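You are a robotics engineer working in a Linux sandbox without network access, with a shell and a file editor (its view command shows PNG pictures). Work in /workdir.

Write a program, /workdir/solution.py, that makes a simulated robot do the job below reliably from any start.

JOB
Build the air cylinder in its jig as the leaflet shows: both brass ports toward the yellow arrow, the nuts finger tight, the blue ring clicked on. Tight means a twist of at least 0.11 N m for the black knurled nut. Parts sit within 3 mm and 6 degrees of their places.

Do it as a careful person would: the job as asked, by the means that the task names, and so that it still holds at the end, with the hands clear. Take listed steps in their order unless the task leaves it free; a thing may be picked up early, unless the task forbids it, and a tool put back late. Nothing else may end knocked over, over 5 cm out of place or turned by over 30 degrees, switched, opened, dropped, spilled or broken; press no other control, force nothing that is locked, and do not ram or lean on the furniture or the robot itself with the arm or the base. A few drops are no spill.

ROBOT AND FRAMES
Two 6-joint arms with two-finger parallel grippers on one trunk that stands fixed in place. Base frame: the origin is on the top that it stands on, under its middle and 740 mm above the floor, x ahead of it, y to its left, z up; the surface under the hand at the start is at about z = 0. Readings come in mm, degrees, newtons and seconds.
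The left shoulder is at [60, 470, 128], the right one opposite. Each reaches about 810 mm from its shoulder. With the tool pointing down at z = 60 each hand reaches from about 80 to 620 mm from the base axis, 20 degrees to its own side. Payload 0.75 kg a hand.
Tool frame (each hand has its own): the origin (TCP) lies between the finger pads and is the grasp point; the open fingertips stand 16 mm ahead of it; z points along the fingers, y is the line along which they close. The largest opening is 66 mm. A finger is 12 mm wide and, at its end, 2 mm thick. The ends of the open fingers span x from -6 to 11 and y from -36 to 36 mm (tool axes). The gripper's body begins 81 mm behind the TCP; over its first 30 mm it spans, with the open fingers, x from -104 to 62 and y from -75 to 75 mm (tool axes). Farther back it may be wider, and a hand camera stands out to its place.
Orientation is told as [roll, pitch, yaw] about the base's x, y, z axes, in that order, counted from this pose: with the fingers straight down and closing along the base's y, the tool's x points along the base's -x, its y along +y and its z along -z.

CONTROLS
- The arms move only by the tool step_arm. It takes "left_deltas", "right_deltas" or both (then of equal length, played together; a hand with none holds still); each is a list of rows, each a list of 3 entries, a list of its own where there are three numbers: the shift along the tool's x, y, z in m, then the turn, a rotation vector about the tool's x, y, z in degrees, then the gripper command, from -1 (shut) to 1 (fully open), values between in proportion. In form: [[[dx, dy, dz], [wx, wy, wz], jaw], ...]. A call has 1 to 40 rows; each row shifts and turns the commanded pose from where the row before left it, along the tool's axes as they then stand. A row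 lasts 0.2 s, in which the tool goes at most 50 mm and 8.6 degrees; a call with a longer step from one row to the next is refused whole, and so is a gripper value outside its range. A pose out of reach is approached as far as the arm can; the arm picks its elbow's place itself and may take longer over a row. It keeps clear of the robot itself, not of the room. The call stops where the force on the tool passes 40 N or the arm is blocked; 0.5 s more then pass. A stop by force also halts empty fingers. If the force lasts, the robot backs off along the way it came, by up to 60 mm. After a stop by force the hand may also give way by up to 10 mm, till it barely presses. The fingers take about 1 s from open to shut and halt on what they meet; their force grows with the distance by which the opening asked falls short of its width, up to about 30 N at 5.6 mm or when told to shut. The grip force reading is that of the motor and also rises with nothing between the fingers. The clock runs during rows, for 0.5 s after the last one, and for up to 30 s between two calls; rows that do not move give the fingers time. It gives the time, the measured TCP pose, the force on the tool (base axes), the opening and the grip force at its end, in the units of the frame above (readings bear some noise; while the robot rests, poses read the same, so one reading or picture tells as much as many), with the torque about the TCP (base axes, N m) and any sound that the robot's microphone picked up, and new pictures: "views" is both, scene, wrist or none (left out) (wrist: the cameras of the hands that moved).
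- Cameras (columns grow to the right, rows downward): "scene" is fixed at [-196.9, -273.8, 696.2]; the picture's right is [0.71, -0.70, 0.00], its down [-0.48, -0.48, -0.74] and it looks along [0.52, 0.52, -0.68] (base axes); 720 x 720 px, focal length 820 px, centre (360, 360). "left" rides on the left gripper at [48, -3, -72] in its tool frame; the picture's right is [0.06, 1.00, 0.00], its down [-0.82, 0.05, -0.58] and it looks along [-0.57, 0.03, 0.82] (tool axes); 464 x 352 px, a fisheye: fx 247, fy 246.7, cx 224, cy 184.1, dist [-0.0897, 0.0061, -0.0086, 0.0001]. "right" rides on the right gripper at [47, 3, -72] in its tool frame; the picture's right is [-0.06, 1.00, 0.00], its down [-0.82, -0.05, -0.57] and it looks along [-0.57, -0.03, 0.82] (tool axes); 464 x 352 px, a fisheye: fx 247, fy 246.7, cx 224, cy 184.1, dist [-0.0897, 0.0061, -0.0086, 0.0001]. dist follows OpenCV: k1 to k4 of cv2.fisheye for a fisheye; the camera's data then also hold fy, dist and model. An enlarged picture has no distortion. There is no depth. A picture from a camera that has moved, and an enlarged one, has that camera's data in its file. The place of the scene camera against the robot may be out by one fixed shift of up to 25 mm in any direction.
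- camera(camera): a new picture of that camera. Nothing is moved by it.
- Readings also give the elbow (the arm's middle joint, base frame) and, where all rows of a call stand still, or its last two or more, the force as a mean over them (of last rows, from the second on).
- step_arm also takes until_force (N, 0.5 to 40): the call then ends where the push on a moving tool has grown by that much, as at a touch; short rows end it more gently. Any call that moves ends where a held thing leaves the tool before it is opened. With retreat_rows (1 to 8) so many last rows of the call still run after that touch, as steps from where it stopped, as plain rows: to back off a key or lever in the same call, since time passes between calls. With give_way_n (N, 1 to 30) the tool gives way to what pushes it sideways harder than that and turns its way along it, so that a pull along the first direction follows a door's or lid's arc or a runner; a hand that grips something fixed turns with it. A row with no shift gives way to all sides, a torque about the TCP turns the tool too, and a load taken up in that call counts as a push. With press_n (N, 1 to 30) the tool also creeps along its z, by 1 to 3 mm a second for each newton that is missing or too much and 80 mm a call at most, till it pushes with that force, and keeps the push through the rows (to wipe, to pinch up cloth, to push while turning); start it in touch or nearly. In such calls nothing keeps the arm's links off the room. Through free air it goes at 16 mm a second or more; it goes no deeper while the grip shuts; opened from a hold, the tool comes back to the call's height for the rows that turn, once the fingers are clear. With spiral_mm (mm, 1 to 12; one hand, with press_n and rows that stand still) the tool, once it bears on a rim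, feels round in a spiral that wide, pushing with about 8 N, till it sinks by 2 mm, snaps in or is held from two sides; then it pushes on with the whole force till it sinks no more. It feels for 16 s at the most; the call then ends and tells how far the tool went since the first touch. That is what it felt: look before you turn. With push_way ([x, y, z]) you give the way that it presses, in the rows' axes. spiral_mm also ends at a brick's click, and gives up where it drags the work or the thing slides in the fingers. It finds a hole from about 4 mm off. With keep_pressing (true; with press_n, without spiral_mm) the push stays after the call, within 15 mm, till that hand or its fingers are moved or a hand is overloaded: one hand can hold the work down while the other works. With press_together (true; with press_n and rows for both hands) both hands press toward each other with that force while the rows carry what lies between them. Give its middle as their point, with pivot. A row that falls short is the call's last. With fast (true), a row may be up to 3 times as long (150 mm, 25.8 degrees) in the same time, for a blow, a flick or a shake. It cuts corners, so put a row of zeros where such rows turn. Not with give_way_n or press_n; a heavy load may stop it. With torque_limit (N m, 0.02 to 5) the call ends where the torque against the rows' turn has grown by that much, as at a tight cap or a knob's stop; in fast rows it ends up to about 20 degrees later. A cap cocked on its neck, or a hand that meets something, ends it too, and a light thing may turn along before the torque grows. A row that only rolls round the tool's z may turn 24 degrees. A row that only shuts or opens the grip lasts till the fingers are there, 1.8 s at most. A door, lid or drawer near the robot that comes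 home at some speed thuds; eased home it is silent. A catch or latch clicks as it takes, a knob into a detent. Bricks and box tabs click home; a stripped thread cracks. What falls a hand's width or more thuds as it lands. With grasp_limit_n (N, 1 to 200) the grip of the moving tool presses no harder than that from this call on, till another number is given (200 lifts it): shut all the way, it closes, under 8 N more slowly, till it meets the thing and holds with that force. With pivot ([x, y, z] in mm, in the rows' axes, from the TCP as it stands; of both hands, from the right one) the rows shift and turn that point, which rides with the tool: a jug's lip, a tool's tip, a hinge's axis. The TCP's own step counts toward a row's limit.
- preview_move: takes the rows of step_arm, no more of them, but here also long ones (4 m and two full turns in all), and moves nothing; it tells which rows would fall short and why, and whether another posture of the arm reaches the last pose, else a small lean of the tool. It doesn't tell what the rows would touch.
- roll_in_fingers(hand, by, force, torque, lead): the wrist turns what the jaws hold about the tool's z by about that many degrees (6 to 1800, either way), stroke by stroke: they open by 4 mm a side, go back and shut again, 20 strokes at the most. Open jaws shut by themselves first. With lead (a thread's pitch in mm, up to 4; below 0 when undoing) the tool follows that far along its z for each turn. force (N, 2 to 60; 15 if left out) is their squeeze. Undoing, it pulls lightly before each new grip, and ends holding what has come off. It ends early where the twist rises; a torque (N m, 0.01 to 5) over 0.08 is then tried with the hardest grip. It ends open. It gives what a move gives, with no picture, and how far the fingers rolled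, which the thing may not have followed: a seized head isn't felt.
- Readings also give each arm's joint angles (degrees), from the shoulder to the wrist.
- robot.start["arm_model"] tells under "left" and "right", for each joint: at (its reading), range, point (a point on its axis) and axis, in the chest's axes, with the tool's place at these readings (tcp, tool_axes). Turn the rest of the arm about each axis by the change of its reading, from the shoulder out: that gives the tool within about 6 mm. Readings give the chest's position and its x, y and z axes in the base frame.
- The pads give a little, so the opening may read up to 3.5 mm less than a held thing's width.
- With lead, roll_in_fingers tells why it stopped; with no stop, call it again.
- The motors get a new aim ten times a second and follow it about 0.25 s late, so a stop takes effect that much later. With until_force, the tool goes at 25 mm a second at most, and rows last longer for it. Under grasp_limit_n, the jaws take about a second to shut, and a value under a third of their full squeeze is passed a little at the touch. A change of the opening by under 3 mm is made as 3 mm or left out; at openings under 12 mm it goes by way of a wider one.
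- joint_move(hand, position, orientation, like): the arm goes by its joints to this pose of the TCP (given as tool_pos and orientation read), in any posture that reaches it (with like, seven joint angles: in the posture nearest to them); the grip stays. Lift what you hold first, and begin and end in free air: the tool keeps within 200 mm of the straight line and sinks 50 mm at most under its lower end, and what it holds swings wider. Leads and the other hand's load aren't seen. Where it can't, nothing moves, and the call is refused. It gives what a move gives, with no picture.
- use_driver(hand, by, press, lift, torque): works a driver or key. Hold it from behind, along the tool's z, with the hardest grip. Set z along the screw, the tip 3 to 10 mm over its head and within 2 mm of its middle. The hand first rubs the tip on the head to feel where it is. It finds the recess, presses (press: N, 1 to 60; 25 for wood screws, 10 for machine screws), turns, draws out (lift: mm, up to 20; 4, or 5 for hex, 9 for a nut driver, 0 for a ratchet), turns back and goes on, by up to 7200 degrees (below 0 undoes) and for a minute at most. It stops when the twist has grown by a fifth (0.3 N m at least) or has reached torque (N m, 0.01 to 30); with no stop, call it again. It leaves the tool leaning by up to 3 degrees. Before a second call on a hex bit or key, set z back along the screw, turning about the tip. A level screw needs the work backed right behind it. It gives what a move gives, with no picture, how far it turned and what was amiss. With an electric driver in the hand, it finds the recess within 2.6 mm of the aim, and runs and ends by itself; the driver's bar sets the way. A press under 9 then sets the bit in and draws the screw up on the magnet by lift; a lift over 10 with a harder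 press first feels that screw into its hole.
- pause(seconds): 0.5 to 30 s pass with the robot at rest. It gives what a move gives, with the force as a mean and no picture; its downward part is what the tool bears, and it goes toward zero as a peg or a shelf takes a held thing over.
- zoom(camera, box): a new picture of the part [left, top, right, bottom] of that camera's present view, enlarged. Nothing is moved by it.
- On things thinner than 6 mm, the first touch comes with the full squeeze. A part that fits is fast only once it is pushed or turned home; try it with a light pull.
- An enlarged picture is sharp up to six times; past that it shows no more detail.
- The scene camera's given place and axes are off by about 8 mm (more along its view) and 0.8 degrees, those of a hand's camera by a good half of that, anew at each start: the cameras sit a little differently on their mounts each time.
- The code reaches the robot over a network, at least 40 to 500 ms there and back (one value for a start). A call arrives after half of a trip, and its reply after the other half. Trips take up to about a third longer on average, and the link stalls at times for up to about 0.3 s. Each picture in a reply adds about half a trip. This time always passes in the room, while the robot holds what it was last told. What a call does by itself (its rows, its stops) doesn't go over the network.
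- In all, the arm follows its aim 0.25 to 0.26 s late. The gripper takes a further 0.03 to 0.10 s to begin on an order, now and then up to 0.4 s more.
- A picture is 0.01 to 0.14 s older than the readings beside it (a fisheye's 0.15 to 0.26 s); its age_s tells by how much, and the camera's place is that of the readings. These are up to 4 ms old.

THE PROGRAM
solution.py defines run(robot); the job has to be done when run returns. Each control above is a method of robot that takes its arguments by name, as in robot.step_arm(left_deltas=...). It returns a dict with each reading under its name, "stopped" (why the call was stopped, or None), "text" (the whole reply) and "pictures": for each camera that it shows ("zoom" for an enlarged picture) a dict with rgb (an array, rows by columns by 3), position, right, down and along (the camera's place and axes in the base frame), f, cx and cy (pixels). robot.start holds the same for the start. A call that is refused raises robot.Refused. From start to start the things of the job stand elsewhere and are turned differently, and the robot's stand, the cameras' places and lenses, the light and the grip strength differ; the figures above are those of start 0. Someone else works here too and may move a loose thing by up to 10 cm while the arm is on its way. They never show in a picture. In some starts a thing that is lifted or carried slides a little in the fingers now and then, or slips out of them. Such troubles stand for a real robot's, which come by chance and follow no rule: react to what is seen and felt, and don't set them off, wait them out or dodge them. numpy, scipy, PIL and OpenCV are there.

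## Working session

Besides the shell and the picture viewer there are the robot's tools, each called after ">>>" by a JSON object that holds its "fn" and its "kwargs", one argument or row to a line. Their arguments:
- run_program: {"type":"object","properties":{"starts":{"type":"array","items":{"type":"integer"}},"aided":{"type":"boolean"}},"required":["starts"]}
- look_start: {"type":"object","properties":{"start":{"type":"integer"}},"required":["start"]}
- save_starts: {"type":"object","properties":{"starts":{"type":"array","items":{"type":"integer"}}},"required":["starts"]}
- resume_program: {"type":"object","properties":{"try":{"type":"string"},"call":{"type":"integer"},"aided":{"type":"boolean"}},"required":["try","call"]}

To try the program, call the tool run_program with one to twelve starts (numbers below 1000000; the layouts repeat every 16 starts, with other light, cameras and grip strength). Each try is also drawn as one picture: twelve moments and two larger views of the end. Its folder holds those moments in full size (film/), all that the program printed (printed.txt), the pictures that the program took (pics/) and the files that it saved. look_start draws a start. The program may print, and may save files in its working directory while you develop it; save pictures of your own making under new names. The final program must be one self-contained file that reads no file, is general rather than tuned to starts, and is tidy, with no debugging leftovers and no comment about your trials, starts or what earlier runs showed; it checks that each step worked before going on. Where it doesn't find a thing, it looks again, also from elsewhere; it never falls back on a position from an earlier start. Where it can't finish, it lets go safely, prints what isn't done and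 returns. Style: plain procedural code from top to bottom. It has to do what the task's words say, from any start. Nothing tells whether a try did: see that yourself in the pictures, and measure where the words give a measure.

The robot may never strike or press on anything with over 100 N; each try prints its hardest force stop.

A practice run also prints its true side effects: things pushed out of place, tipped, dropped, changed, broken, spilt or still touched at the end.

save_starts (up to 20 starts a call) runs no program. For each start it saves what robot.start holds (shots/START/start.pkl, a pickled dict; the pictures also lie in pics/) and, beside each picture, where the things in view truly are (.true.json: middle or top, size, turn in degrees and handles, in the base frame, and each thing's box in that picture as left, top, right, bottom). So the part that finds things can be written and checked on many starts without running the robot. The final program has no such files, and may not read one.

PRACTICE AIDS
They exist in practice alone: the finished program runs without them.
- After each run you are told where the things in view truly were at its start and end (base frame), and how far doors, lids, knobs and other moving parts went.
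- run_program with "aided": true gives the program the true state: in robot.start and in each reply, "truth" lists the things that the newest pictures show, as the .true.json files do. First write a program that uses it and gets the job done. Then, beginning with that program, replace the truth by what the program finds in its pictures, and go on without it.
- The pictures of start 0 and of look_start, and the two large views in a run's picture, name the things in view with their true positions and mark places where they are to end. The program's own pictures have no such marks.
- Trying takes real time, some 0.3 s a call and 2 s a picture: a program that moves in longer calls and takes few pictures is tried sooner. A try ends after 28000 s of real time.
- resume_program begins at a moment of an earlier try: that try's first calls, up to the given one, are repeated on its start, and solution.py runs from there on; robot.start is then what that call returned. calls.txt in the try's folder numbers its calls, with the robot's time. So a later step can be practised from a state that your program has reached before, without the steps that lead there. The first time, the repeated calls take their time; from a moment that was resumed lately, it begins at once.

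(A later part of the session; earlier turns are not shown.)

```bash
cd /workdir && ls -la . src dev && cat src/a_base.py
```

```text
.:
total 40
drwxr-xr-x  8 agent agent 4096 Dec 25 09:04 .
drwxr-xr-x 22 root  root  4096 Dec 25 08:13 ..
drwxr-xr-x  3 agent agent 4096 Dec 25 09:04 dev
drwxr-xr-x  2 agent agent 4096 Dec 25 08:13 pics
drwxr-xr-x 12 agent agent 4096 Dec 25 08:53 runs
drwxr-xr-x 18 agent agent 4096 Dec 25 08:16 shots
-rw-r--r--  1 agent agent 3843 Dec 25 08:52 solution.py
drwxr-xr-x  2 agent agent 4096 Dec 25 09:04 src
drwxr-xr-x  3 agent agent 4096 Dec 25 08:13 start0

dev:
total 84
drwxr-xr-x 3 agent agent 4096 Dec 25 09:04 .
drwxr-xr-x 8 agent agent 4096 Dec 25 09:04 ..
-rw-r--r-- 1 agent agent  621 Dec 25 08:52 an3.py
-rw-r--r-- 1 agent agent 1289 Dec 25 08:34 armerr.py
-rw-r--r-- 1 agent agent 1502 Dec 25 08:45 armerr2.py
-rw-r--r-- 1 agent agent 2451 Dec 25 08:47 armfit.py
-rw-r--r-- 1 agent agent  717 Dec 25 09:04 build.py
-rw-r--r-- 1 agent agent 1554 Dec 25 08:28 dims.py
-rw-r--r-- 1 agent agent 2697 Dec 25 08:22 exp1.py
-rw-r--r-- 1 agent agent 4986 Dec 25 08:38 exp2.py
-rw-r--r-- 1 agent agent 3843 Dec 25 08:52 exp3.py
-rw-r--r-- 1 agent agent 2755 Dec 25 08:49 fing.py
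-rw-r--r-- 1 agent agent 1628 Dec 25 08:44 fric.py
-rw-r--r-- 1 agent agent 1260 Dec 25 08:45 kin.py
-rw-r--r-- 1 agent agent  773 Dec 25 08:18 mont.py
drwxr-xr-x 2 agent agent 4096 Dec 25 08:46 out
-rw-r--r-- 1 agent agent  813 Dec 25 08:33 rect.py
-rw-r--r-- 1 agent agent 9915 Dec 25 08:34 vis0.py

src:
total 48
drwxr-xr-x 2 agent agent  4096 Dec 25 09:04 .
drwxr-xr-x 8 agent agent  4096 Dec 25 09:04 ..
-rw-r--r-- 1 agent agent  6216 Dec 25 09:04 a_base.py
-rw-r--r-- 1 agent agent  6939 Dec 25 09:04 b_shapes.py
-rw-r--r-- 1 agent agent 10903 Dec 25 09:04 c_vision.py
-rw-r--r-- 1 agent agent  5160 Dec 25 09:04 d_motion.py
-rw-r--r-- 1 agent agent   918 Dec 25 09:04 dev_hooks.py
"""Builds the tie-rod air cylinder in its jig.

Lengths are in mm and angles in radians unless a name or a remark says otherwise. A pose is a
4 x 4 matrix. A part's frame has its origin in the middle of its foot and its port toward -x.
"""
import itertools
import pickle  #dev
import time  #dev

import cv2
import numpy as np
from scipy.optimize import least_squares
from scipy.spatial import ConvexHull
from scipy.spatial.transform import Rotation

DEG = np.pi / 180
HANDS = ("left", "right")
CORNERS = ((1, 1), (-1, 1), (-1, -1), (1, -1))
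inv = np.linalg.inv
norm = np.linalg.norm


class Trouble(Exception):
    """A step did not work out."""


# ---------------------------------------------------------------- poses

def turn(axis, angle):
    """The pose that turns by angle about the x (0), y (1) or z (2) axis."""
    pose = np.eye(4)
    i, j = (axis + 1) % 3, (axis + 2) % 3
    pose[i, i] = pose[j, j] = np.cos(angle)
    pose[j, i] = np.sin(angle)
    pose[i, j] = -pose[j, i]
    return pose


def at(x=0.0, y=0.0, z=0.0, yaw=0.0):
    pose = turn(2, yaw)
    pose[:3, 3] = x, y, z
    return pose


def nudge(step):
    """The pose given by a shift and a rotation vector."""
    pose = at(*step[:3])
    pose[:3, :3] = cv2.Rodrigues(np.array(step[3:], float))[0]
    return pose


def rotvec(matrix):
    return Rotation.from_matrix(matrix[:3, :3]).as_rotvec()


def offset(pose, origin):
    """Shift and rotation vector that lead from origin to pose, along the base's axes."""
    return np.r_[pose[:3, 3] - origin[:3, 3], rotvec(pose[:3, :3] @ origin[:3, :3].T)]


def carry(pose, points):
    return np.asarray(points, float) @ pose[:3, :3].T + pose[:3, 3]


def yaw_of(pose):
    return np.arctan2(pose[1, 0], pose[0, 0])


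def tilt_of(pose):
    return np.arccos(np.clip(pose[2, 2], -1, 1))


def wrap(angle):
    return (angle + np.pi) % (2 * np.pi) - np.pi


def apart(a, b):
    """The level distance between two poses."""
    return norm(a[:2, 3] - b[:2, 3])


def raised(pose, height):
    return at(z=height) @ pose


DOWN = turn(1, np.pi)


# ---------------------------------------------------------------- arm kinematics

SHOULDER = {"left": np.array([60, 470, 128.1]), "right": np.array([60, -470, 128.1])}
MIRROR = {"left": np.array([-1, 1, 1, -1, 1, -1]), "right": np.ones(6)}
ELBOW_OUT, UPPER_ARM, FOREARM, WRIST_TO_TCP = 59.55, 300.0, 300.0, 199.9
JOINT_LOW = np.array([-170, -95, 22, -120, 15, -170]) * DEG
JOINT_HIGH = np.array([170, 66, 170, 120, 121, 170]) * DEG

# What the readings miss: joint offsets, the shoulder's place and lean, the sag of three joints
# and the camera's seat on the gripper. FLAW_SIZE is how large each usually is.
FLAW_SIZE = np.r_[np.array([1, 1, 1, 2.5, 2.5, 2.5]) * DEG, 8, 8, 8, np.array([.3, .3, .7, .7, .3]) * DEG,
                  4, 4, 4, np.full(3, .4 * DEG)]

ARM = {}    # for each hand: joints, commanded pose, jaws, calibration and load


def forward(hand, q):
    return (at(*SHOULDER[hand], q[0]) @ turn(1, q[1]) @ at(ELBOW_OUT, 0, UPPER_ARM) @ turn(1, q[2])
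            @ at(0, 0, FOREARM, q[3]) @ turn(1, q[4]) @ at(0, 0, WRIST_TO_TCP, q[5]))


def inverse(hand, pose):
    """The elbow-up joints for a pose as it would be read, or None if it is too far."""
    wrist = pose[:3, 3] - WRIST_TO_TCP * pose[:3, 2] - SHOULDER[hand]
    upper, crook = np.hypot(ELBOW_OUT, UPPER_ARM), np.arctan2(ELBOW_OUT, UPPER_ARM)
    cosine = (wrist @ wrist - upper ** 2 - FOREARM ** 2) / (2 * upper * FOREARM)
    if abs(cosine) > 1:
        return None
    bend = np.arccos(cosine)
    waist = np.arctan2(wrist[1], wrist[0])
    shoulder = (np.arctan2(np.hypot(*wrist[:2]), wrist[2]) - crook
                - np.arctan2(FOREARM * np.sin(bend), upper + FOREARM * cosine))
    rest = (turn(2, waist) @ turn(1, shoulder + bend + crook))[:3, :3].T @ pose[:3, :3]
    return np.array([waist, shoulder, bend + crook, np.arctan2(rest[1, 2], rest[0, 2]),
                     np.arccos(np.clip(rest[2, 2], -1, 1)), np.arctan2(rest[2, 1], -rest[2, 0])])


def joint_error(q, flaws):
    """How far the joints truly stand from their readings q."""
    fore, tool = np.sin(q[1] + q[2]), np.sin(q[1] + q[2] + q[4])
    weight = np.array([.6 * np.sin(q[1] + .2) + .4 * fore + .1 * tool - .7, fore + .25 * tool - 1, tool])
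    error = flaws[:6].copy()
    error[[1, 2, 4]] += flaws[11:14] * weight
    return error


def stand_error(hand, flaws):
    return nudge(np.r_[SHOULDER[hand] + flaws[6:9], flaws[9:11], 0]) @ at(*-SHOULDER[hand])


def true_pose(hand, q, flaws=None):
    """Where the tool truly is when the joints read q."""
    flaws = ARM[hand]["flaws"] if flaws is None else flaws
    return stand_error(hand, flaws) @ forward(hand, q + joint_error(q, flaws))


def joints_for(hand, pose):
    """The joint readings at which the tool truly is at pose, or None if it is out of reach."""
    flaws = ARM[hand]["flaws"]
    q = bent = inverse(hand, inv(stand_error(hand, flaws)) @ pose)
    if bent is None:
        return None
    for _ in range(3):
        q = bent - joint_error(q, flaws)
    return q if (q > JOINT_LOW).all() and (q < JOINT_HIGH).all() else None


def camera_seat(hand, flaws=None):
    """The pose of a hand's camera in its tool frame."""
    flaws = ARM[hand]["flaws"] if flaws is None else flaws
    return at(*flaws[14:17]) @ ARM[hand]["seat"] @ nudge(np.r_[0, 0, 0, flaws[17:20]])


def tool_pose(hand):
    return true_pose(hand, ARM[hand]["q"])


def read_pose(reply, hand):
    pose = at(*reply[hand + "_tool_pos"])
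    pose[:3, :3] = Rotation.from_euler("xyz", reply[hand + "_orientation"], degrees=True).as_matrix()
    return pose @ DOWN


def read_joints(reply, hand):
    """The joint angles, sharpened with the reading of the tool's pose."""
    q = np.delete(reply[hand + "_joint angles"], 2) * MIRROR[hand] * DEG
    pose = forward(hand, q)
    slopes = np.array([offset(forward(hand, q + 1e-5 * unit), pose) / 1e-5 for unit in np.eye(6)]).T
    trust = 1 / np.r_[np.full(3, .12), np.full(3, .045 * DEG)]
    rows = np.vstack([slopes * trust[:, None], np.eye(6) / (.04 * DEG)])
    misses = np.r_[offset(read_pose(reply, hand), pose) * trust, np.zeros(6)]
    return q + np.linalg.lstsq(rows, misses, rcond=None)[0]
```

```bash
cd /workdir && cat src/b_shapes.py src/c_vision.py
```

```text
# ---------------------------------------------------------------- shapes
# A shape has edges (rows of a point and its tangent), upright tubes whose outline depends on the
# view (x, y, radius, foot, top), and solids that hide what lies behind them: convex blocks (rows
# of planes) and upright rounds (x, y, bore radius, radius, foot, top).

ROD_OUT, ROD_TOP = 22.0, 120.0
PLATE_TOP, CAP_THICK, SPIGOT, BARREL_LONG, PISTON_LONG = 9.3, 24.0, 5.0, 64.0, 123.0
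NUT_TALL = 16.0


def line(start, end, count):
    start, way = np.array(start, float), np.subtract(end, start, dtype=float)
    return np.c_[start + (np.arange(count)[:, None] + .5) / count * way, np.tile(way / norm(way), (count, 1))]


def circle(radius, z, count, x=0.0, y=0.0):
    angle = (np.arange(count) + .5) * 2 * np.pi / count
    cos, sin = np.cos(angle), np.sin(angle)
    return np.c_[x + radius * cos, y + radius * sin, np.full(count, z), -sin, cos, np.zeros(count)]


def outline(corners, count):
    return np.vstack([line(a, b, count) for a, b in zip(corners, corners[1:] + corners[:1])])


def moved(pose, edges):
    return np.c_[carry(pose, edges[:, :3]), edges[:, 3:] @ pose[:3, :3].T]


def fourfold(*edges):
    return np.vstack([moved(turn(2, k * np.pi / 2), np.vstack(edges)) for k in range(4)])


def hull(points):
    return np.unique(ConvexHull(points).equations.round(6), axis=0)


def box(xs, ys, zs):
    return hull(list(itertools.product(xs, ys, zs)))


def shape(edges, tubes=(), blocks=(), rounds=()):
    return {"edges": np.vstack(edges), "tubes": list(tubes), "blocks": list(blocks), "rounds": list(rounds)}


def cap_outline(z):
    return fourfold(line([28.9, -22, z], [28.9, 22, z], 16), circle(6.9, z, 16, 22, 22)[:4])


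def cap_block(foot):
    rim = fourfold(circle(7, 0, 8, 22, 22)[:2], line([29, -44, 0], [29, 44, 0], 2))[:, :2]
    return hull([[x, y, z] for x, y in rim for z in (foot, foot + CAP_THICK)])


def finger_shape(gap):
    edges, blocks = [], []
    for side in (1, -1):
        def point(x, y, z):
            return [x, side * (gap / 2 + y - .1), z]
        edges += [line(point(9.57, 0, 16), point(-.44, 0, 16), 10),
                  line(point(-.44, 0, 16), point(-10.76, 2.86, -14), 20),
                  line(point(9.57, 1.62, 16), point(13.3, 11, -4), 20)]
        blocks.append(hull([point(x, y, 17) for x in (-1.5, 10.5) for y in (0, 3)]
                           + [point(x, y, -64) for x in (-29, 27) for y in (3, 44)]))
    return shape(edges, blocks=blocks)


RODS = [(a * ROD_OUT, b * ROD_OUT) for a, b in CORNERS]
BOLTS = [(a * 45.42, b * 49.45) for a, b in CORNERS]
SHAPES = {
    "jig": shape(
        [outline([[56 * a, 60 * b, PLATE_TOP] for a, b in CORNERS], 24),
         outline([[-40.15, 0, PLATE_TOP], [-54.6, 12.45, PLATE_TOP], [-54.6, -12.45, PLATE_TOP]], 8),
         fourfold(outline([[35.37 + 3.63 * a, 16.28 * b, 17.1] for a, b in CORNERS], 6),
                  line([29.75, -16, 14.9], [29.75, 16, 14.9], 6)),
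         *[circle(8.85, 10.9, 18, x, y) for x, y in BOLTS]],
        blocks=[box((-56, 56), (-60, 60), (0, PLATE_TOP))],
        rounds=[(x, y, 0, 6.5, 0, 16.5) for x, y in BOLTS]),
    "end cap": shape(
        [cap_outline(23.6), cap_outline(0), circle(17.8, 29, 36), circle(19.7, 27, 36),
         *[circle(2.05, ROD_TOP, 8, x, y) for x, y in RODS]],
        tubes=[(x, y, 2.92, CAP_THICK, ROD_TOP - 3) for x, y in RODS],
        blocks=[cap_block(0)],
        rounds=[(0, 0, 0, 19.7, 0, 27)] + [(x, y, 0, 3, 0, ROD_TOP - 1.5) for x, y in RODS]),
    "barrel": shape(
        [circle(22.9, BARREL_LONG - .2, 48), circle(20.4, BARREL_LONG - .2, 48), circle(23, 0, 36)],
        tubes=[(0, 0, 23, 0, BARREL_LONG)],
        rounds=[(0, 0, 20.2, 23, 0, BARREL_LONG)]),
    "piston": shape(
        [circle(18.9, 16.8, 36), circle(7.98, 16.8, 14), circle(4.9, PISTON_LONG, 16),
         *[circle(19.65, z, 24) for z in (2, 4.6, 11.1, 13.7)]],
        tubes=[(0, 0, 19.65, 1, 16), (0, 0, 7.98, 17, 96), (0, 0, 5.5, 109, PISTON_LONG - 2)],
        rounds=[(0, 0, 0, 19.65, 0, 16), (0, 0, 0, 8, 0, 101), (0, 0, 0, 5.5, 0, PISTON_LONG - 1)]),
    "front cap": shape(
        [cap_outline(28.8), cap_outline(SPIGOT), circle(13.8, 32, 28), circle(8.45, 32, 22),
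         *[circle(3.46, 29, 12, x, y) for x, y in RODS]],
        blocks=[cap_block(SPIGOT)],
        rounds=[(0, 0, 0, 13.8, 0, 32)]),
    "ring": shape(
        [circle(13, 0, 30), circle(13, 7.8, 30), circle(8.2, 10.4, 26), circle(8.2, 0, 20)],
        tubes=[(0, 0, 13, 0, 7.8)],
        rounds=[(0, 0, 8.2, 13, 0, 7.8), (0, 0, 8.2, 9.5, 0, 10.2)]),
    "nut": shape(
        [circle(7.9, 15.8, 28), circle(7.9, 3.4, 28), circle(6.5, 0, 20), circle(3.35, NUT_TALL, 16)],
        tubes=[(0, 0, 7.9, 3.4, NUT_TALL)],
        rounds=[(0, 0, 0, 7.9, 3.4, NUT_TALL), (0, 0, 0, 6.5, 0, NUT_TALL)]),
}


def hidden(points, eye, solid):
    """Which points a shape hides from the eye; all are given in the shape's frame."""
    skin = .35
    ray = eye - points
    ray /= norm(ray, axis=1)[:, None]
    ray[np.abs(ray) < 1e-9] = 1e-9
    hit = np.zeros(len(points), bool)
    for planes in solid["blocks"]:
        closing = ray @ planes[:, :3].T + 1e-12
        reach = -(points @ planes[:, :3].T + planes[:, 3] + skin) / closing
        hit |= np.where(closing < 0, reach, 0).max(1).clip(0) < np.where(closing > 0, reach, np.inf).min(1)
    level = (ray[:, :2] ** 2).sum(1)
    for x, y, bore, radius, foot, top in solid["rounds"]:
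        ends = (np.array([[foot + skin], [top - skin]]) - points[:, 2]) / ray[:, 2]
        beside = points[:, :2] - [x, y]
        nearest = -(beside * ray[:, :2]).sum(1) / level
        miss = (beside ** 2).sum(1) / level - nearest ** 2
        half = np.sqrt(((radius - skin) ** 2 / level - miss).clip(0))
        enter, leave = np.maximum(ends.min(0), nearest - half).clip(0), np.minimum(ends.max(0), nearest + half)
        inner = np.sqrt(((bore + skin) ** 2 / level - miss).clip(0)) if bore else -np.inf
        hit |= (enter < leave) & ((enter < nearest - inner) | (leave > nearest + inner))
    return hit


def seen_edges(solid, pose, eye, others=()):
    """The edges of a shape, in its frame, that the eye can see past the other (shape, pose) pairs."""
    local = carry(inv(pose), eye)
    edges = [solid["edges"]]
    for x, y, radius, foot, top in solid["tubes"]:
        toward = np.arctan2(local[1] - y, local[0] - x)
        half = np.arccos(min(1, radius / (np.hypot(local[0] - x, local[1] - y) + 1e-9)))
        for angle in (toward + half, toward - half):
            side = [x + radius * np.cos(angle), y + radius * np.sin(angle)]
            edges.append(line(side + [foot], side + [top], int(3 + (top - foot) / 6)))
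    edges = np.vstack(edges)
    edges = edges[~hidden(edges[:, :3], local, solid)]
    for other, place in others:
        back = inv(place)
        edges = edges[~hidden(carry(back @ pose, edges[:, :3]), carry(back, eye), other)]
    return edges
# ---------------------------------------------------------------- pictures

def camera_pose(data):
    pose = at(*data["position"])
    pose[:3, :3] = Rotation.from_matrix(np.array([data["right"], data["down"], data["along"]]).T).as_matrix()
    return pose


def enlarge(robot, hand, left, top, right, bottom):
    """An enlarged picture of a part of a hand camera's view, with the arm's state at that time."""
    lens = robot.start["pictures"][hand]
    height, width = lens["rgb"].shape[:2]
    left, top = int(np.clip(left, 0, width - 24)), int(np.clip(top, 0, height - 24))
    window = [left, top, int(np.clip(right, left + 24, width)), int(np.clip(bottom, top + 24, height))]
    data = robot.zoom(camera=hand, box=window)["pictures"]["zoom"]
    picture = {"hand": hand, "q": ARM[hand]["q"], "gap": ARM[hand]["gap"], "rgb": np.asarray(data["rgb"]),
               "f": data["f"], "centre": np.array([data["cx"], data["cy"]]) - .5}
    SHOTS.append({k: v for k, v in picture.items()} | {"held": ARM[hand]["held"], "t": DEV.get("t")})  #dev
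    picture["id"] = len(SHOTS) - 1  #dev
    picture["log"] = cv2.GaussianBlur(np.log(picture["rgb"].astype(np.float32) + 20), (0, 0), .7)
    return locate(picture)


def locate(picture):
    """Works out the places of a picture's camera and fingers with the present calibration."""
    tool = true_pose(picture["hand"], picture["q"])
    picture["camera"] = tool @ camera_seat(picture["hand"])
    picture["eye"] = picture["camera"][:3, 3]
    picture["tool"] = tool
    picture["fingers"] = (finger_shape(picture["gap"]), tool)
    return picture


def photograph(robot, hand, points):
    """An enlarged picture that just holds these points."""
    lens = robot.start["pictures"][hand]
    local = carry(inv(tool_pose(hand) @ camera_seat(hand)), points)
    flat = (local[:, :2] / local[:, 2:].clip(1)).clip(-1.3, 1.3)
    middle, half = (flat.min(0) + flat.max(0)) / 2, max(np.ptp(flat, axis=0).max() / 2, .155)
    matrix = np.array([[lens["f"], 0, lens["cx"]], [0, lens["fy"], lens["cy"]], [0, 0, 1]])
    cross = middle + half * np.array([[[-1, 0], [0, -1], [1, 0], [0, 1]]])
    pixels = cv2.fisheye.distortPoints(cross, matrix, np.array(lens["dist"], float))[0]
    window = np.array([pixels[0, 0], pixels[1, 1], pixels[2, 0], pixels[3, 1]])
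    for _ in range(4):
        corners = np.array([[[window[i], window[j]] for i in (0, 2) for j in (1, 3)]])
        shown = cv2.fisheye.undistortPoints(corners, matrix, np.array(lens["dist"], float))[0]
        excess = np.r_[shown.min(0) - middle + half, shown.max(0) - middle - half].clip(-.3, .3)
        window -= .4 * lens["f"] * np.r_[excess[:2].clip(max=0), excess[2:].clip(min=0)] / (1 + middle @ middle)
    return enlarge(robot, hand, *window)


def around(pose, radius, foot, top):
    """Points that enclose an upright round."""
    return carry(pose, np.vstack([circle(radius, z, 8)[:, :3] for z in (foot, top)]))


def project(picture, points):
    local = (points - picture["eye"]) @ picture["camera"][:3, :3]
    return local[..., :2] / local[..., 2:].clip(1) * picture["f"] + picture["centre"]


def inside(picture, pixels, border=3):
    return ((pixels > border) & (pixels < np.array(picture["rgb"].shape[1::-1]) - 1 - border)).all(-1)


def sample(image, pixels):
    """An image's values at a table of pixels."""
    return cv2.remap(image, pixels.astype(np.float32), None, cv2.INTER_LINEAR, borderMode=cv2.BORDER_REPLICATE)


def colours(picture):
    """Masks of the green top and of blue, yellow, black and white things in a picture."""
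    if "colours" not in picture:
        rgb = cv2.GaussianBlur(picture["rgb"].astype(np.float32), (0, 0), 1) + 4
        red, green, blue = np.log(rgb).transpose(2, 0, 1)
        likely = (2 * green - red - blue > .2) & (green > red) & (green > np.log(35))
        if likely.sum() < 500:
            likely = green > 0
        top = [np.median(channel[likely]) for channel in (red, green, blue)]
        red, green, blue = red - top[0], green - top[1], blue - top[2]
        picture["colours"] = {
            "green": (np.abs(green - red) < .16) & (np.abs(green - blue) < .16) & (np.abs(green + .1) < .6),
            "blue": (blue - green > .33) & (blue - red > .42),
            "yellow": (red - blue > .45) & (red - green > .25) & (red > -.4),
            "black": (green < -.6) & (blue - red < .4),
            "white": (red - green > .13) & (blue - green > .04) & (green > .15)}
    return picture["colours"]


def shows(picture, colour, points):
    """For each point, whether the picture has that colour there."""
    pixels = project(picture, np.asarray(points, float))
    within = inside(picture, pixels)
    index = np.where(within[..., None], pixels, 0).round().astype(int)
    return colours(picture)[colour][index[..., 1], index[..., 0]] & within


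def in_view(picture, points, others=()):
    """For each point, whether it is in the picture and not behind the fingers or the other shapes."""
    seen = inside(picture, project(picture, points))
    for solid, pose in (picture["fingers"], *others):
        back = inv(pose)
        seen[seen] = ~hidden(carry(back, points[seen]), carry(back, picture["eye"]), solid)
    return seen


# ---------------------------------------------------------------- fitting shapes to pictures

def edge_normals(picture, edges):
    """Where edges fall in a picture, and which way is across them."""
    pixels = project(picture, edges[:, :3])
    along = project(picture, edges[:, :3] + .05 * edges[:, 3:]) - pixels
    return pixels, along[:, ::-1] * [1, -1] / (norm(along, axis=1)[:, None] + 1e-9)


def nearest_edges(picture, pixels, normals, reach):
    """How far along each normal the likeliest edge of the picture lies, and how clear it is."""
    steps = np.arange(-reach - 1, reach + 1.01, .5)
    ladder = pixels[:, None] + steps[:, None] * normals[:, None]
    aside = normals[:, None, ::-1] * [1, -1]
    profile = sum(sample(picture["log"], ladder + k * aside) for k in (-1.5, 0, 1.5)) / 3
    slope = norm(profile[:, 2:] - profile[:, :-2], axis=2)
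    before, peak, after, steps = slope[:, :-2], slope[:, 1:-1], slope[:, 2:], steps[2:-2]
    merit = ((peak >= before) & (peak > after) & (peak > .04)) * np.sqrt(peak) * np.exp(-1.2 * (steps / reach) ** 2)
    best = np.arange(len(pixels)), merit.argmax(1)
    fine = .25 * (before[best] - after[best]) / np.minimum(before[best] - 2 * peak[best] + after[best], -1e-9)
    return steps[best[1]] + fine.clip(-.5, .5), np.minimum(peak[best] / .15, 1) * (merit[best] > 0)


def fit(solid, pose, pictures, doubt, others=(), reach=2.5):
    """Moves a shape from pose till its edges lie on those of the pictures.

    doubt is how far the pose may be off, along and about its own axes; reach is how far an edge is
    sought at first. Gives the pose and the share of the edges in view that were found.
    """
    first, doubt = pose, np.maximum(doubt, 1e-6)
    for span in np.geomspace(reach, .25, 10):
        weights = np.diag(1 / doubt ** 2)
        pull = -weights @ offset(inv(first) @ pose, np.eye(4))
        found = []
        for picture in pictures:
            screens = others if solid is picture["fingers"][0] else (picture["fingers"], *others)
            edges = seen_edges(solid, pose, picture["eye"], screens)
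            edges = edges[inside(picture, project(picture, carry(pose, edges[:, :3])))]
            if len(edges) < 6:
                continue
            pixels, normals = edge_normals(picture, moved(pose, edges))
            scale = picture["f"] / np.median(carry(inv(picture["camera"]) @ pose, edges[:, :3])[:, 2])
            width = max(2.0, round(span * scale))
            miss, clear = nearest_edges(picture, pixels, normals, width)
            slopes = np.array([((project(picture, carry(pose @ nudge(1e-4 * unit), edges[:, :3])) - pixels)
                                * normals).sum(1) / 1e-4 for unit in np.eye(6)]).T
            trust = clear / (1 + (miss / (.4 * width)) ** 2) / width ** 2
            weights += slopes.T @ (slopes * trust[:, None])
            pull += slopes.T @ (trust * miss)
            found += list((clear > 0) & (np.abs(miss) < max(1, .25 * scale)))
            picture["marks"] = (pixels, (clear > 0) & (np.abs(miss) < max(1, .25 * scale)))  #dev
        pose = pose @ nudge(np.linalg.solve(weights, pull))
    dev_marks(pictures)  #dev
    return pose, sum(found) / max(len(found), 25)


def doubts(level, height, tilt, yaw):
    """A pose's doubt from sizes in mm and degrees."""
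    return np.array([level, level, height, tilt * DEG, tilt * DEG, yaw * DEG])


def edge_maps(picture, blur):
    """For eight directions, how much like an edge across that direction each pixel looks."""
    if ("edges", blur) not in picture:
        soft = cv2.GaussianBlur(picture["log"], (0, 0), blur)
        dx, dy = cv2.Sobel(soft, -1, 1, 0) * blur / 8, cv2.Sobel(soft, -1, 0, 1) * blur / 8
        slopes = np.array([norm(dx * np.cos(a) + dy * np.sin(a), axis=2) for a in np.arange(8) * np.pi / 8])
        picture["edges", blur] = ((slopes - np.roll(slopes, 4, axis=0)) / (slopes.max(0) + .04)).astype(np.float32)
    return picture["edges", blur]


def likeness(solid, pose, shifts, picture, step, others=()):
    """How well a shape's edges match a picture at each of these shifts of pose, step mm apart."""
    middle = at(*shifts.mean(0)) @ pose
    edges = moved(pose, seen_edges(solid, middle, picture["eye"], (picture["fingers"], *others)))
    if len(edges) < 12:
        return np.zeros(len(shifts))
    normals = edge_normals(picture, moved(at(*shifts.mean(0)), edges))[1]
    facing = np.round(np.arctan2(normals[:, 1], normals[:, 0]) / np.pi * 8).astype(int) % 8
    scale = picture["f"] / norm(middle[:3, 3] - picture["eye"])
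    maps = edge_maps(picture, float(np.clip(round(.4 * step * scale), 1, 5)))
    pixels = project(picture, edges[:, :3] + shifts[:, None])
    within = inside(picture, pixels)
    index = np.where(within[..., None], pixels, 0).round().astype(int)
    total = (maps[facing, index[..., 1], index[..., 0]] * within).sum(1)
    return total / np.maximum(within.sum(1), .4 * len(solid["edges"]))


def grid(*axes):
    return np.array(np.meshgrid(*axes, indexing="ij"), float).reshape(len(axes), -1).T


def seek(solid, pose, picture, level, height=0.0, yaws=(0,), others=()):
    """The pose within so many mm, and turned by one of yaws (degrees), that looks most like the picture."""
    step = max(level / 10, .5)
    across = np.arange(-level, level + .01, step)
    shifts = grid(across, across, np.arange(-height, height + .01, 2 * step) if height else [0])
    turned = [pose @ turn(2, yaw * DEG) for yaw in yaws]
    merits = np.array([likeness(solid, start, shifts, picture, step, others) for start in turned])
    which, where = np.unravel_index(merits.argmax(), merits.shape)
    return at(*shifts[where]) @ turned[which]
```

```bash
cd /workdir && cat src/d_motion.py src/dev_hooks.py dev/build.py dev/mont.py
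```

```text
# ---------------------------------------------------------------- moving the arms
# Each joint sticks until its command leads it by about SLACK. Commands are therefore worked out
# joint by joint: a moving joint is led by its slack, and a brief shiver centres it.

SLACK = np.array([.27, .7, .6, .32, .27, .27]) * DEG
SHIVER = (1.2, -1.2, 1.2, -1.2, 1, -1, .6, 0)
WIDEST = 66.0


def take_readings(reply, anew=()):
    """Notes a reply's readings; the hands in anew are now commanded to where they stand."""
    DEV["t"] = reply["time"]  #dev
    DEV["reply"] = reply  #dev
    for hand in HANDS:
        arm = ARM[hand]
        arm["q"], arm["gap"] = read_joints(reply, hand), reply[hand + "_finger_gap"]
        arm["force"] = np.array(reply[hand + "_contact_force"])
        if hand in anew:
            arm["command"] = forward(hand, arm["q"])


def wake(robot):
    for hand in HANDS:
        seat = inv(read_pose(robot.start, hand)) @ camera_pose(robot.start["pictures"][hand])
        seat[:3, 3] = 47.5, -3 if hand == "left" else 3, -72
        ARM[hand] = {"seat": seat, "flaws": np.zeros(len(FLAW_SIZE)), "jaw": 1.0, "held": None,
                     "bias": np.zeros(6), "lead": np.zeros(6)}
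    take_readings(robot.start, HANDS)


def command(robot, hand, poses, **options):
    """Plays commanded poses, one a row, and gives the reply."""
    arm, rows = ARM[hand], []
    for pose in poses:
        step = offset(inv(arm["command"]) @ pose, np.eye(4))
        parts = int(max(norm(step[:3]) / 48, norm(step[3:]) / (8.4 * DEG))) + 1
        for k in range(parts):
            shift = nudge(step * k / parts)[:3, :3].T @ step[:3] / parts
            rows.append([(shift / 1000).tolist(), (step[3:] / parts / DEG).tolist(), arm["jaw"]])
        arm["command"] = pose
    for first in range(0, len(rows), 40):
        reply = robot.step_arm(**{hand + "_deltas": rows[first:first + 40]}, **options)
        take_readings(reply, [hand] if reply["stopped"] or "press_n" in options else [])
        dev_call(hand, reply, options)  #dev
        if reply["stopped"]:
            break
    return reply


def between(start, end, pace):
    """Poses on the straight way from start to end, pace mm or a like turn apart."""
    step = offset(end, start)
    count = int(max(norm(step[:3]) / pace, norm(step[3:]) / (7.5 * DEG))) + 1
    poses = []
    for k in range(1, count + 1):
        pose = nudge(np.r_[start[:3, 3] + step[:3] * k / count, step[3:] * k / count])
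        pose[:3, :3] = pose[:3, :3] @ start[:3, :3]
        poses.append(pose)
    return poses


def follow(robot, hand, joints, shiver=False, **options):
    """Leads the arm through a list of joint angles and gives the reply."""
    arm, poses = ARM[hand], []
    last, lead = arm["q"], arm["lead"]
    for q in joints:
        lead = (lead + (q - last) / (.25 * DEG)).clip(-1, 1)
        poses.append(forward(hand, q + arm["bias"] + lead * SLACK))
        last = q
    if shiver:
        poses += [forward(hand, last + arm["bias"] + k * SLACK) for k in SHIVER]
    arm["lead"] = lead * (not shiver)
    return command(robot, hand, poses, **options)


def glide(robot, hand, goal, pace=12.0, shiver=False, **options):
    """Moves the tool straight to a true pose and gives the reply."""
    joints = [joints_for(hand, pose) for pose in between(tool_pose(hand), goal, pace)]
    if joints[-1] is None:
        raise Trouble(f"the {hand} hand cannot reach that far")
    return follow(robot, hand, [q for q in joints if q is not None], shiver, **options)


def freely(reply):
    """Makes sure that a move through free air came to its end."""
    if reply["stopped"]:
        raise Trouble("a move was stopped: " + reply["stopped"])


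def settle(robot, hand, goal, level, height=1.5, tip=(0, 0, 16), tries=7):
    """Corrects the command till the point tip of the tool is that near its goal; gives the level miss."""
    arm, wanted = ARM[hand], joints_for(hand, goal)
    if wanted is None:
        raise Trouble(f"the {hand} hand cannot reach that far")
    for attempt in range(tries + 1):
        miss = carry(tool_pose(hand), tip) - carry(goal, tip)
        lean = norm(offset(tool_pose(hand), goal)[3:])
        ease = 1 + .08 * attempt
        if attempt == tries or (norm(miss[:2]) < level * ease and abs(miss[2]) < height * ease and lean < DEG):
            dev_print("   settle", hand, attempt, miss.round(2), round(lean / DEG, 2))  #dev
            return norm(miss[:2])
        freely(follow(robot, hand, [wanted], shiver=True) if arm["lead"].any() and not attempt
               else centre(robot, hand, wanted, 1 if attempt < 2 else .6))


def centre(robot, hand, wanted, gain):
    ARM[hand]["bias"] = (ARM[hand]["bias"] + gain * (wanted - ARM[hand]["q"])).clip(-4 * DEG, 4 * DEG)
    return command(robot, hand, [forward(hand, wanted + ARM[hand]["bias"] + k * SLACK) for k in SHIVER])


def set_jaws(robot, hand, gap, **options):
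    """Opens or shuts the fingers to a gap and gives the gap that they came to."""
    ARM[hand]["jaw"] = float(np.clip(2 * gap / WIDEST - 1, -1, 1))
    command(robot, hand, [ARM[hand]["command"]] * 2, **options)
    return ARM[hand]["gap"]
SHOTS, DEV = [], {}
np.set_printoptions(suppress=True, linewidth=200)
def dev_print(*a): print(f"[{DEV.get('t',0):.0f}]", *a)
def dev_marks(pictures):
    for p in pictures:
        if "marks" in p and "id" in p and p["id"] < len(SHOTS): SHOTS[p["id"]].setdefault("marks", []).append(p.pop("marks"))
def dev_call(hand, reply, options):
    if reply["stopped"] or options:
        extra = [l for l in reply["text"].split("\n") if not l.startswith(("left_", "right_", "chest", "time"))]
        dev_print("   call", hand, options, "F", reply[hand + "_contact_force"], "gap", reply[hand + "_finger_gap"], tool_pose(hand)[:3, 3].round(1), " | ".join(extra))
def dev_save(extra=None):
    shots = [dict(s, rgb=cv2.imencode(".png", s["rgb"])[1]) for s in SHOTS]
    pickle.dump(dict(shots=shots, arm=ARM, world=globals().get("WORLD"), dev={k: v for k, v in DEV.items() if k != "reply"}, extra=extra), open("log.pkl", "wb"))
"""build.py final | dev [extra.py] : concatenates src/[a-z]_*.py into solution.py"""
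import sys, glob, re
def source(mode, extra=None):
    parts=[open(f).read().rstrip('\n') for f in sorted(glob.glob('/workdir/src/[a-z]_*.py'))]
    if mode=='dev':
        parts.append(open('/workdir/src/dev_hooks.py').read())
        if extra: parts.append(open(extra).read())
        return '\n\n\n'.join(parts)
    s='\n\n\n'.join(parts)
    return '\n'.join(l for l in s.split('\n') if not l.rstrip().endswith('#dev'))+'\n'
if __name__=='__main__':
    s=source(sys.argv[1],sys.argv[2] if len(sys.argv)>2 else None); compile(s,'solution.py','exec'); open('/workdir/solution.py','w').write(s); print(len(s.split('\n')),'lines')
import sys, cv2, numpy as np, os
def mont(files,out,cols=3,size=500):
    ims=[]
    for f in files:
        im=cv2.imread(f) if isinstance(f,str) else f
        s=size/max(im.shape[:2])
        im=cv2.resize(im,None,fx=s,fy=s,interpolation=cv2.INTER_AREA if s<1 else cv2.INTER_CUBIC)
        if isinstance(f,str): cv2.putText(im,os.path.basename(f)[:-4],(4,14),0,0.45,(0,0,255),1)
        ims.append(im)
    H=max(i.shape[0] for i in ims); W=max(i.shape[1] for i in ims)
    rows=(len(ims)+cols-1)//cols
    c=np.zeros((rows*H,cols*W,3),np.uint8)
    for k,im in enumerate(ims):
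        c[k//cols*H:k//cols*H+im.shape[0],k%cols*W:k%cols*W+im.shape[1]]=im
    cv2.imwrite(out,c)
if __name__=='__main__':
    mont(sys.argv[4:],sys.argv[1],int(sys.argv[2]),int(sys.argv[3]))
```

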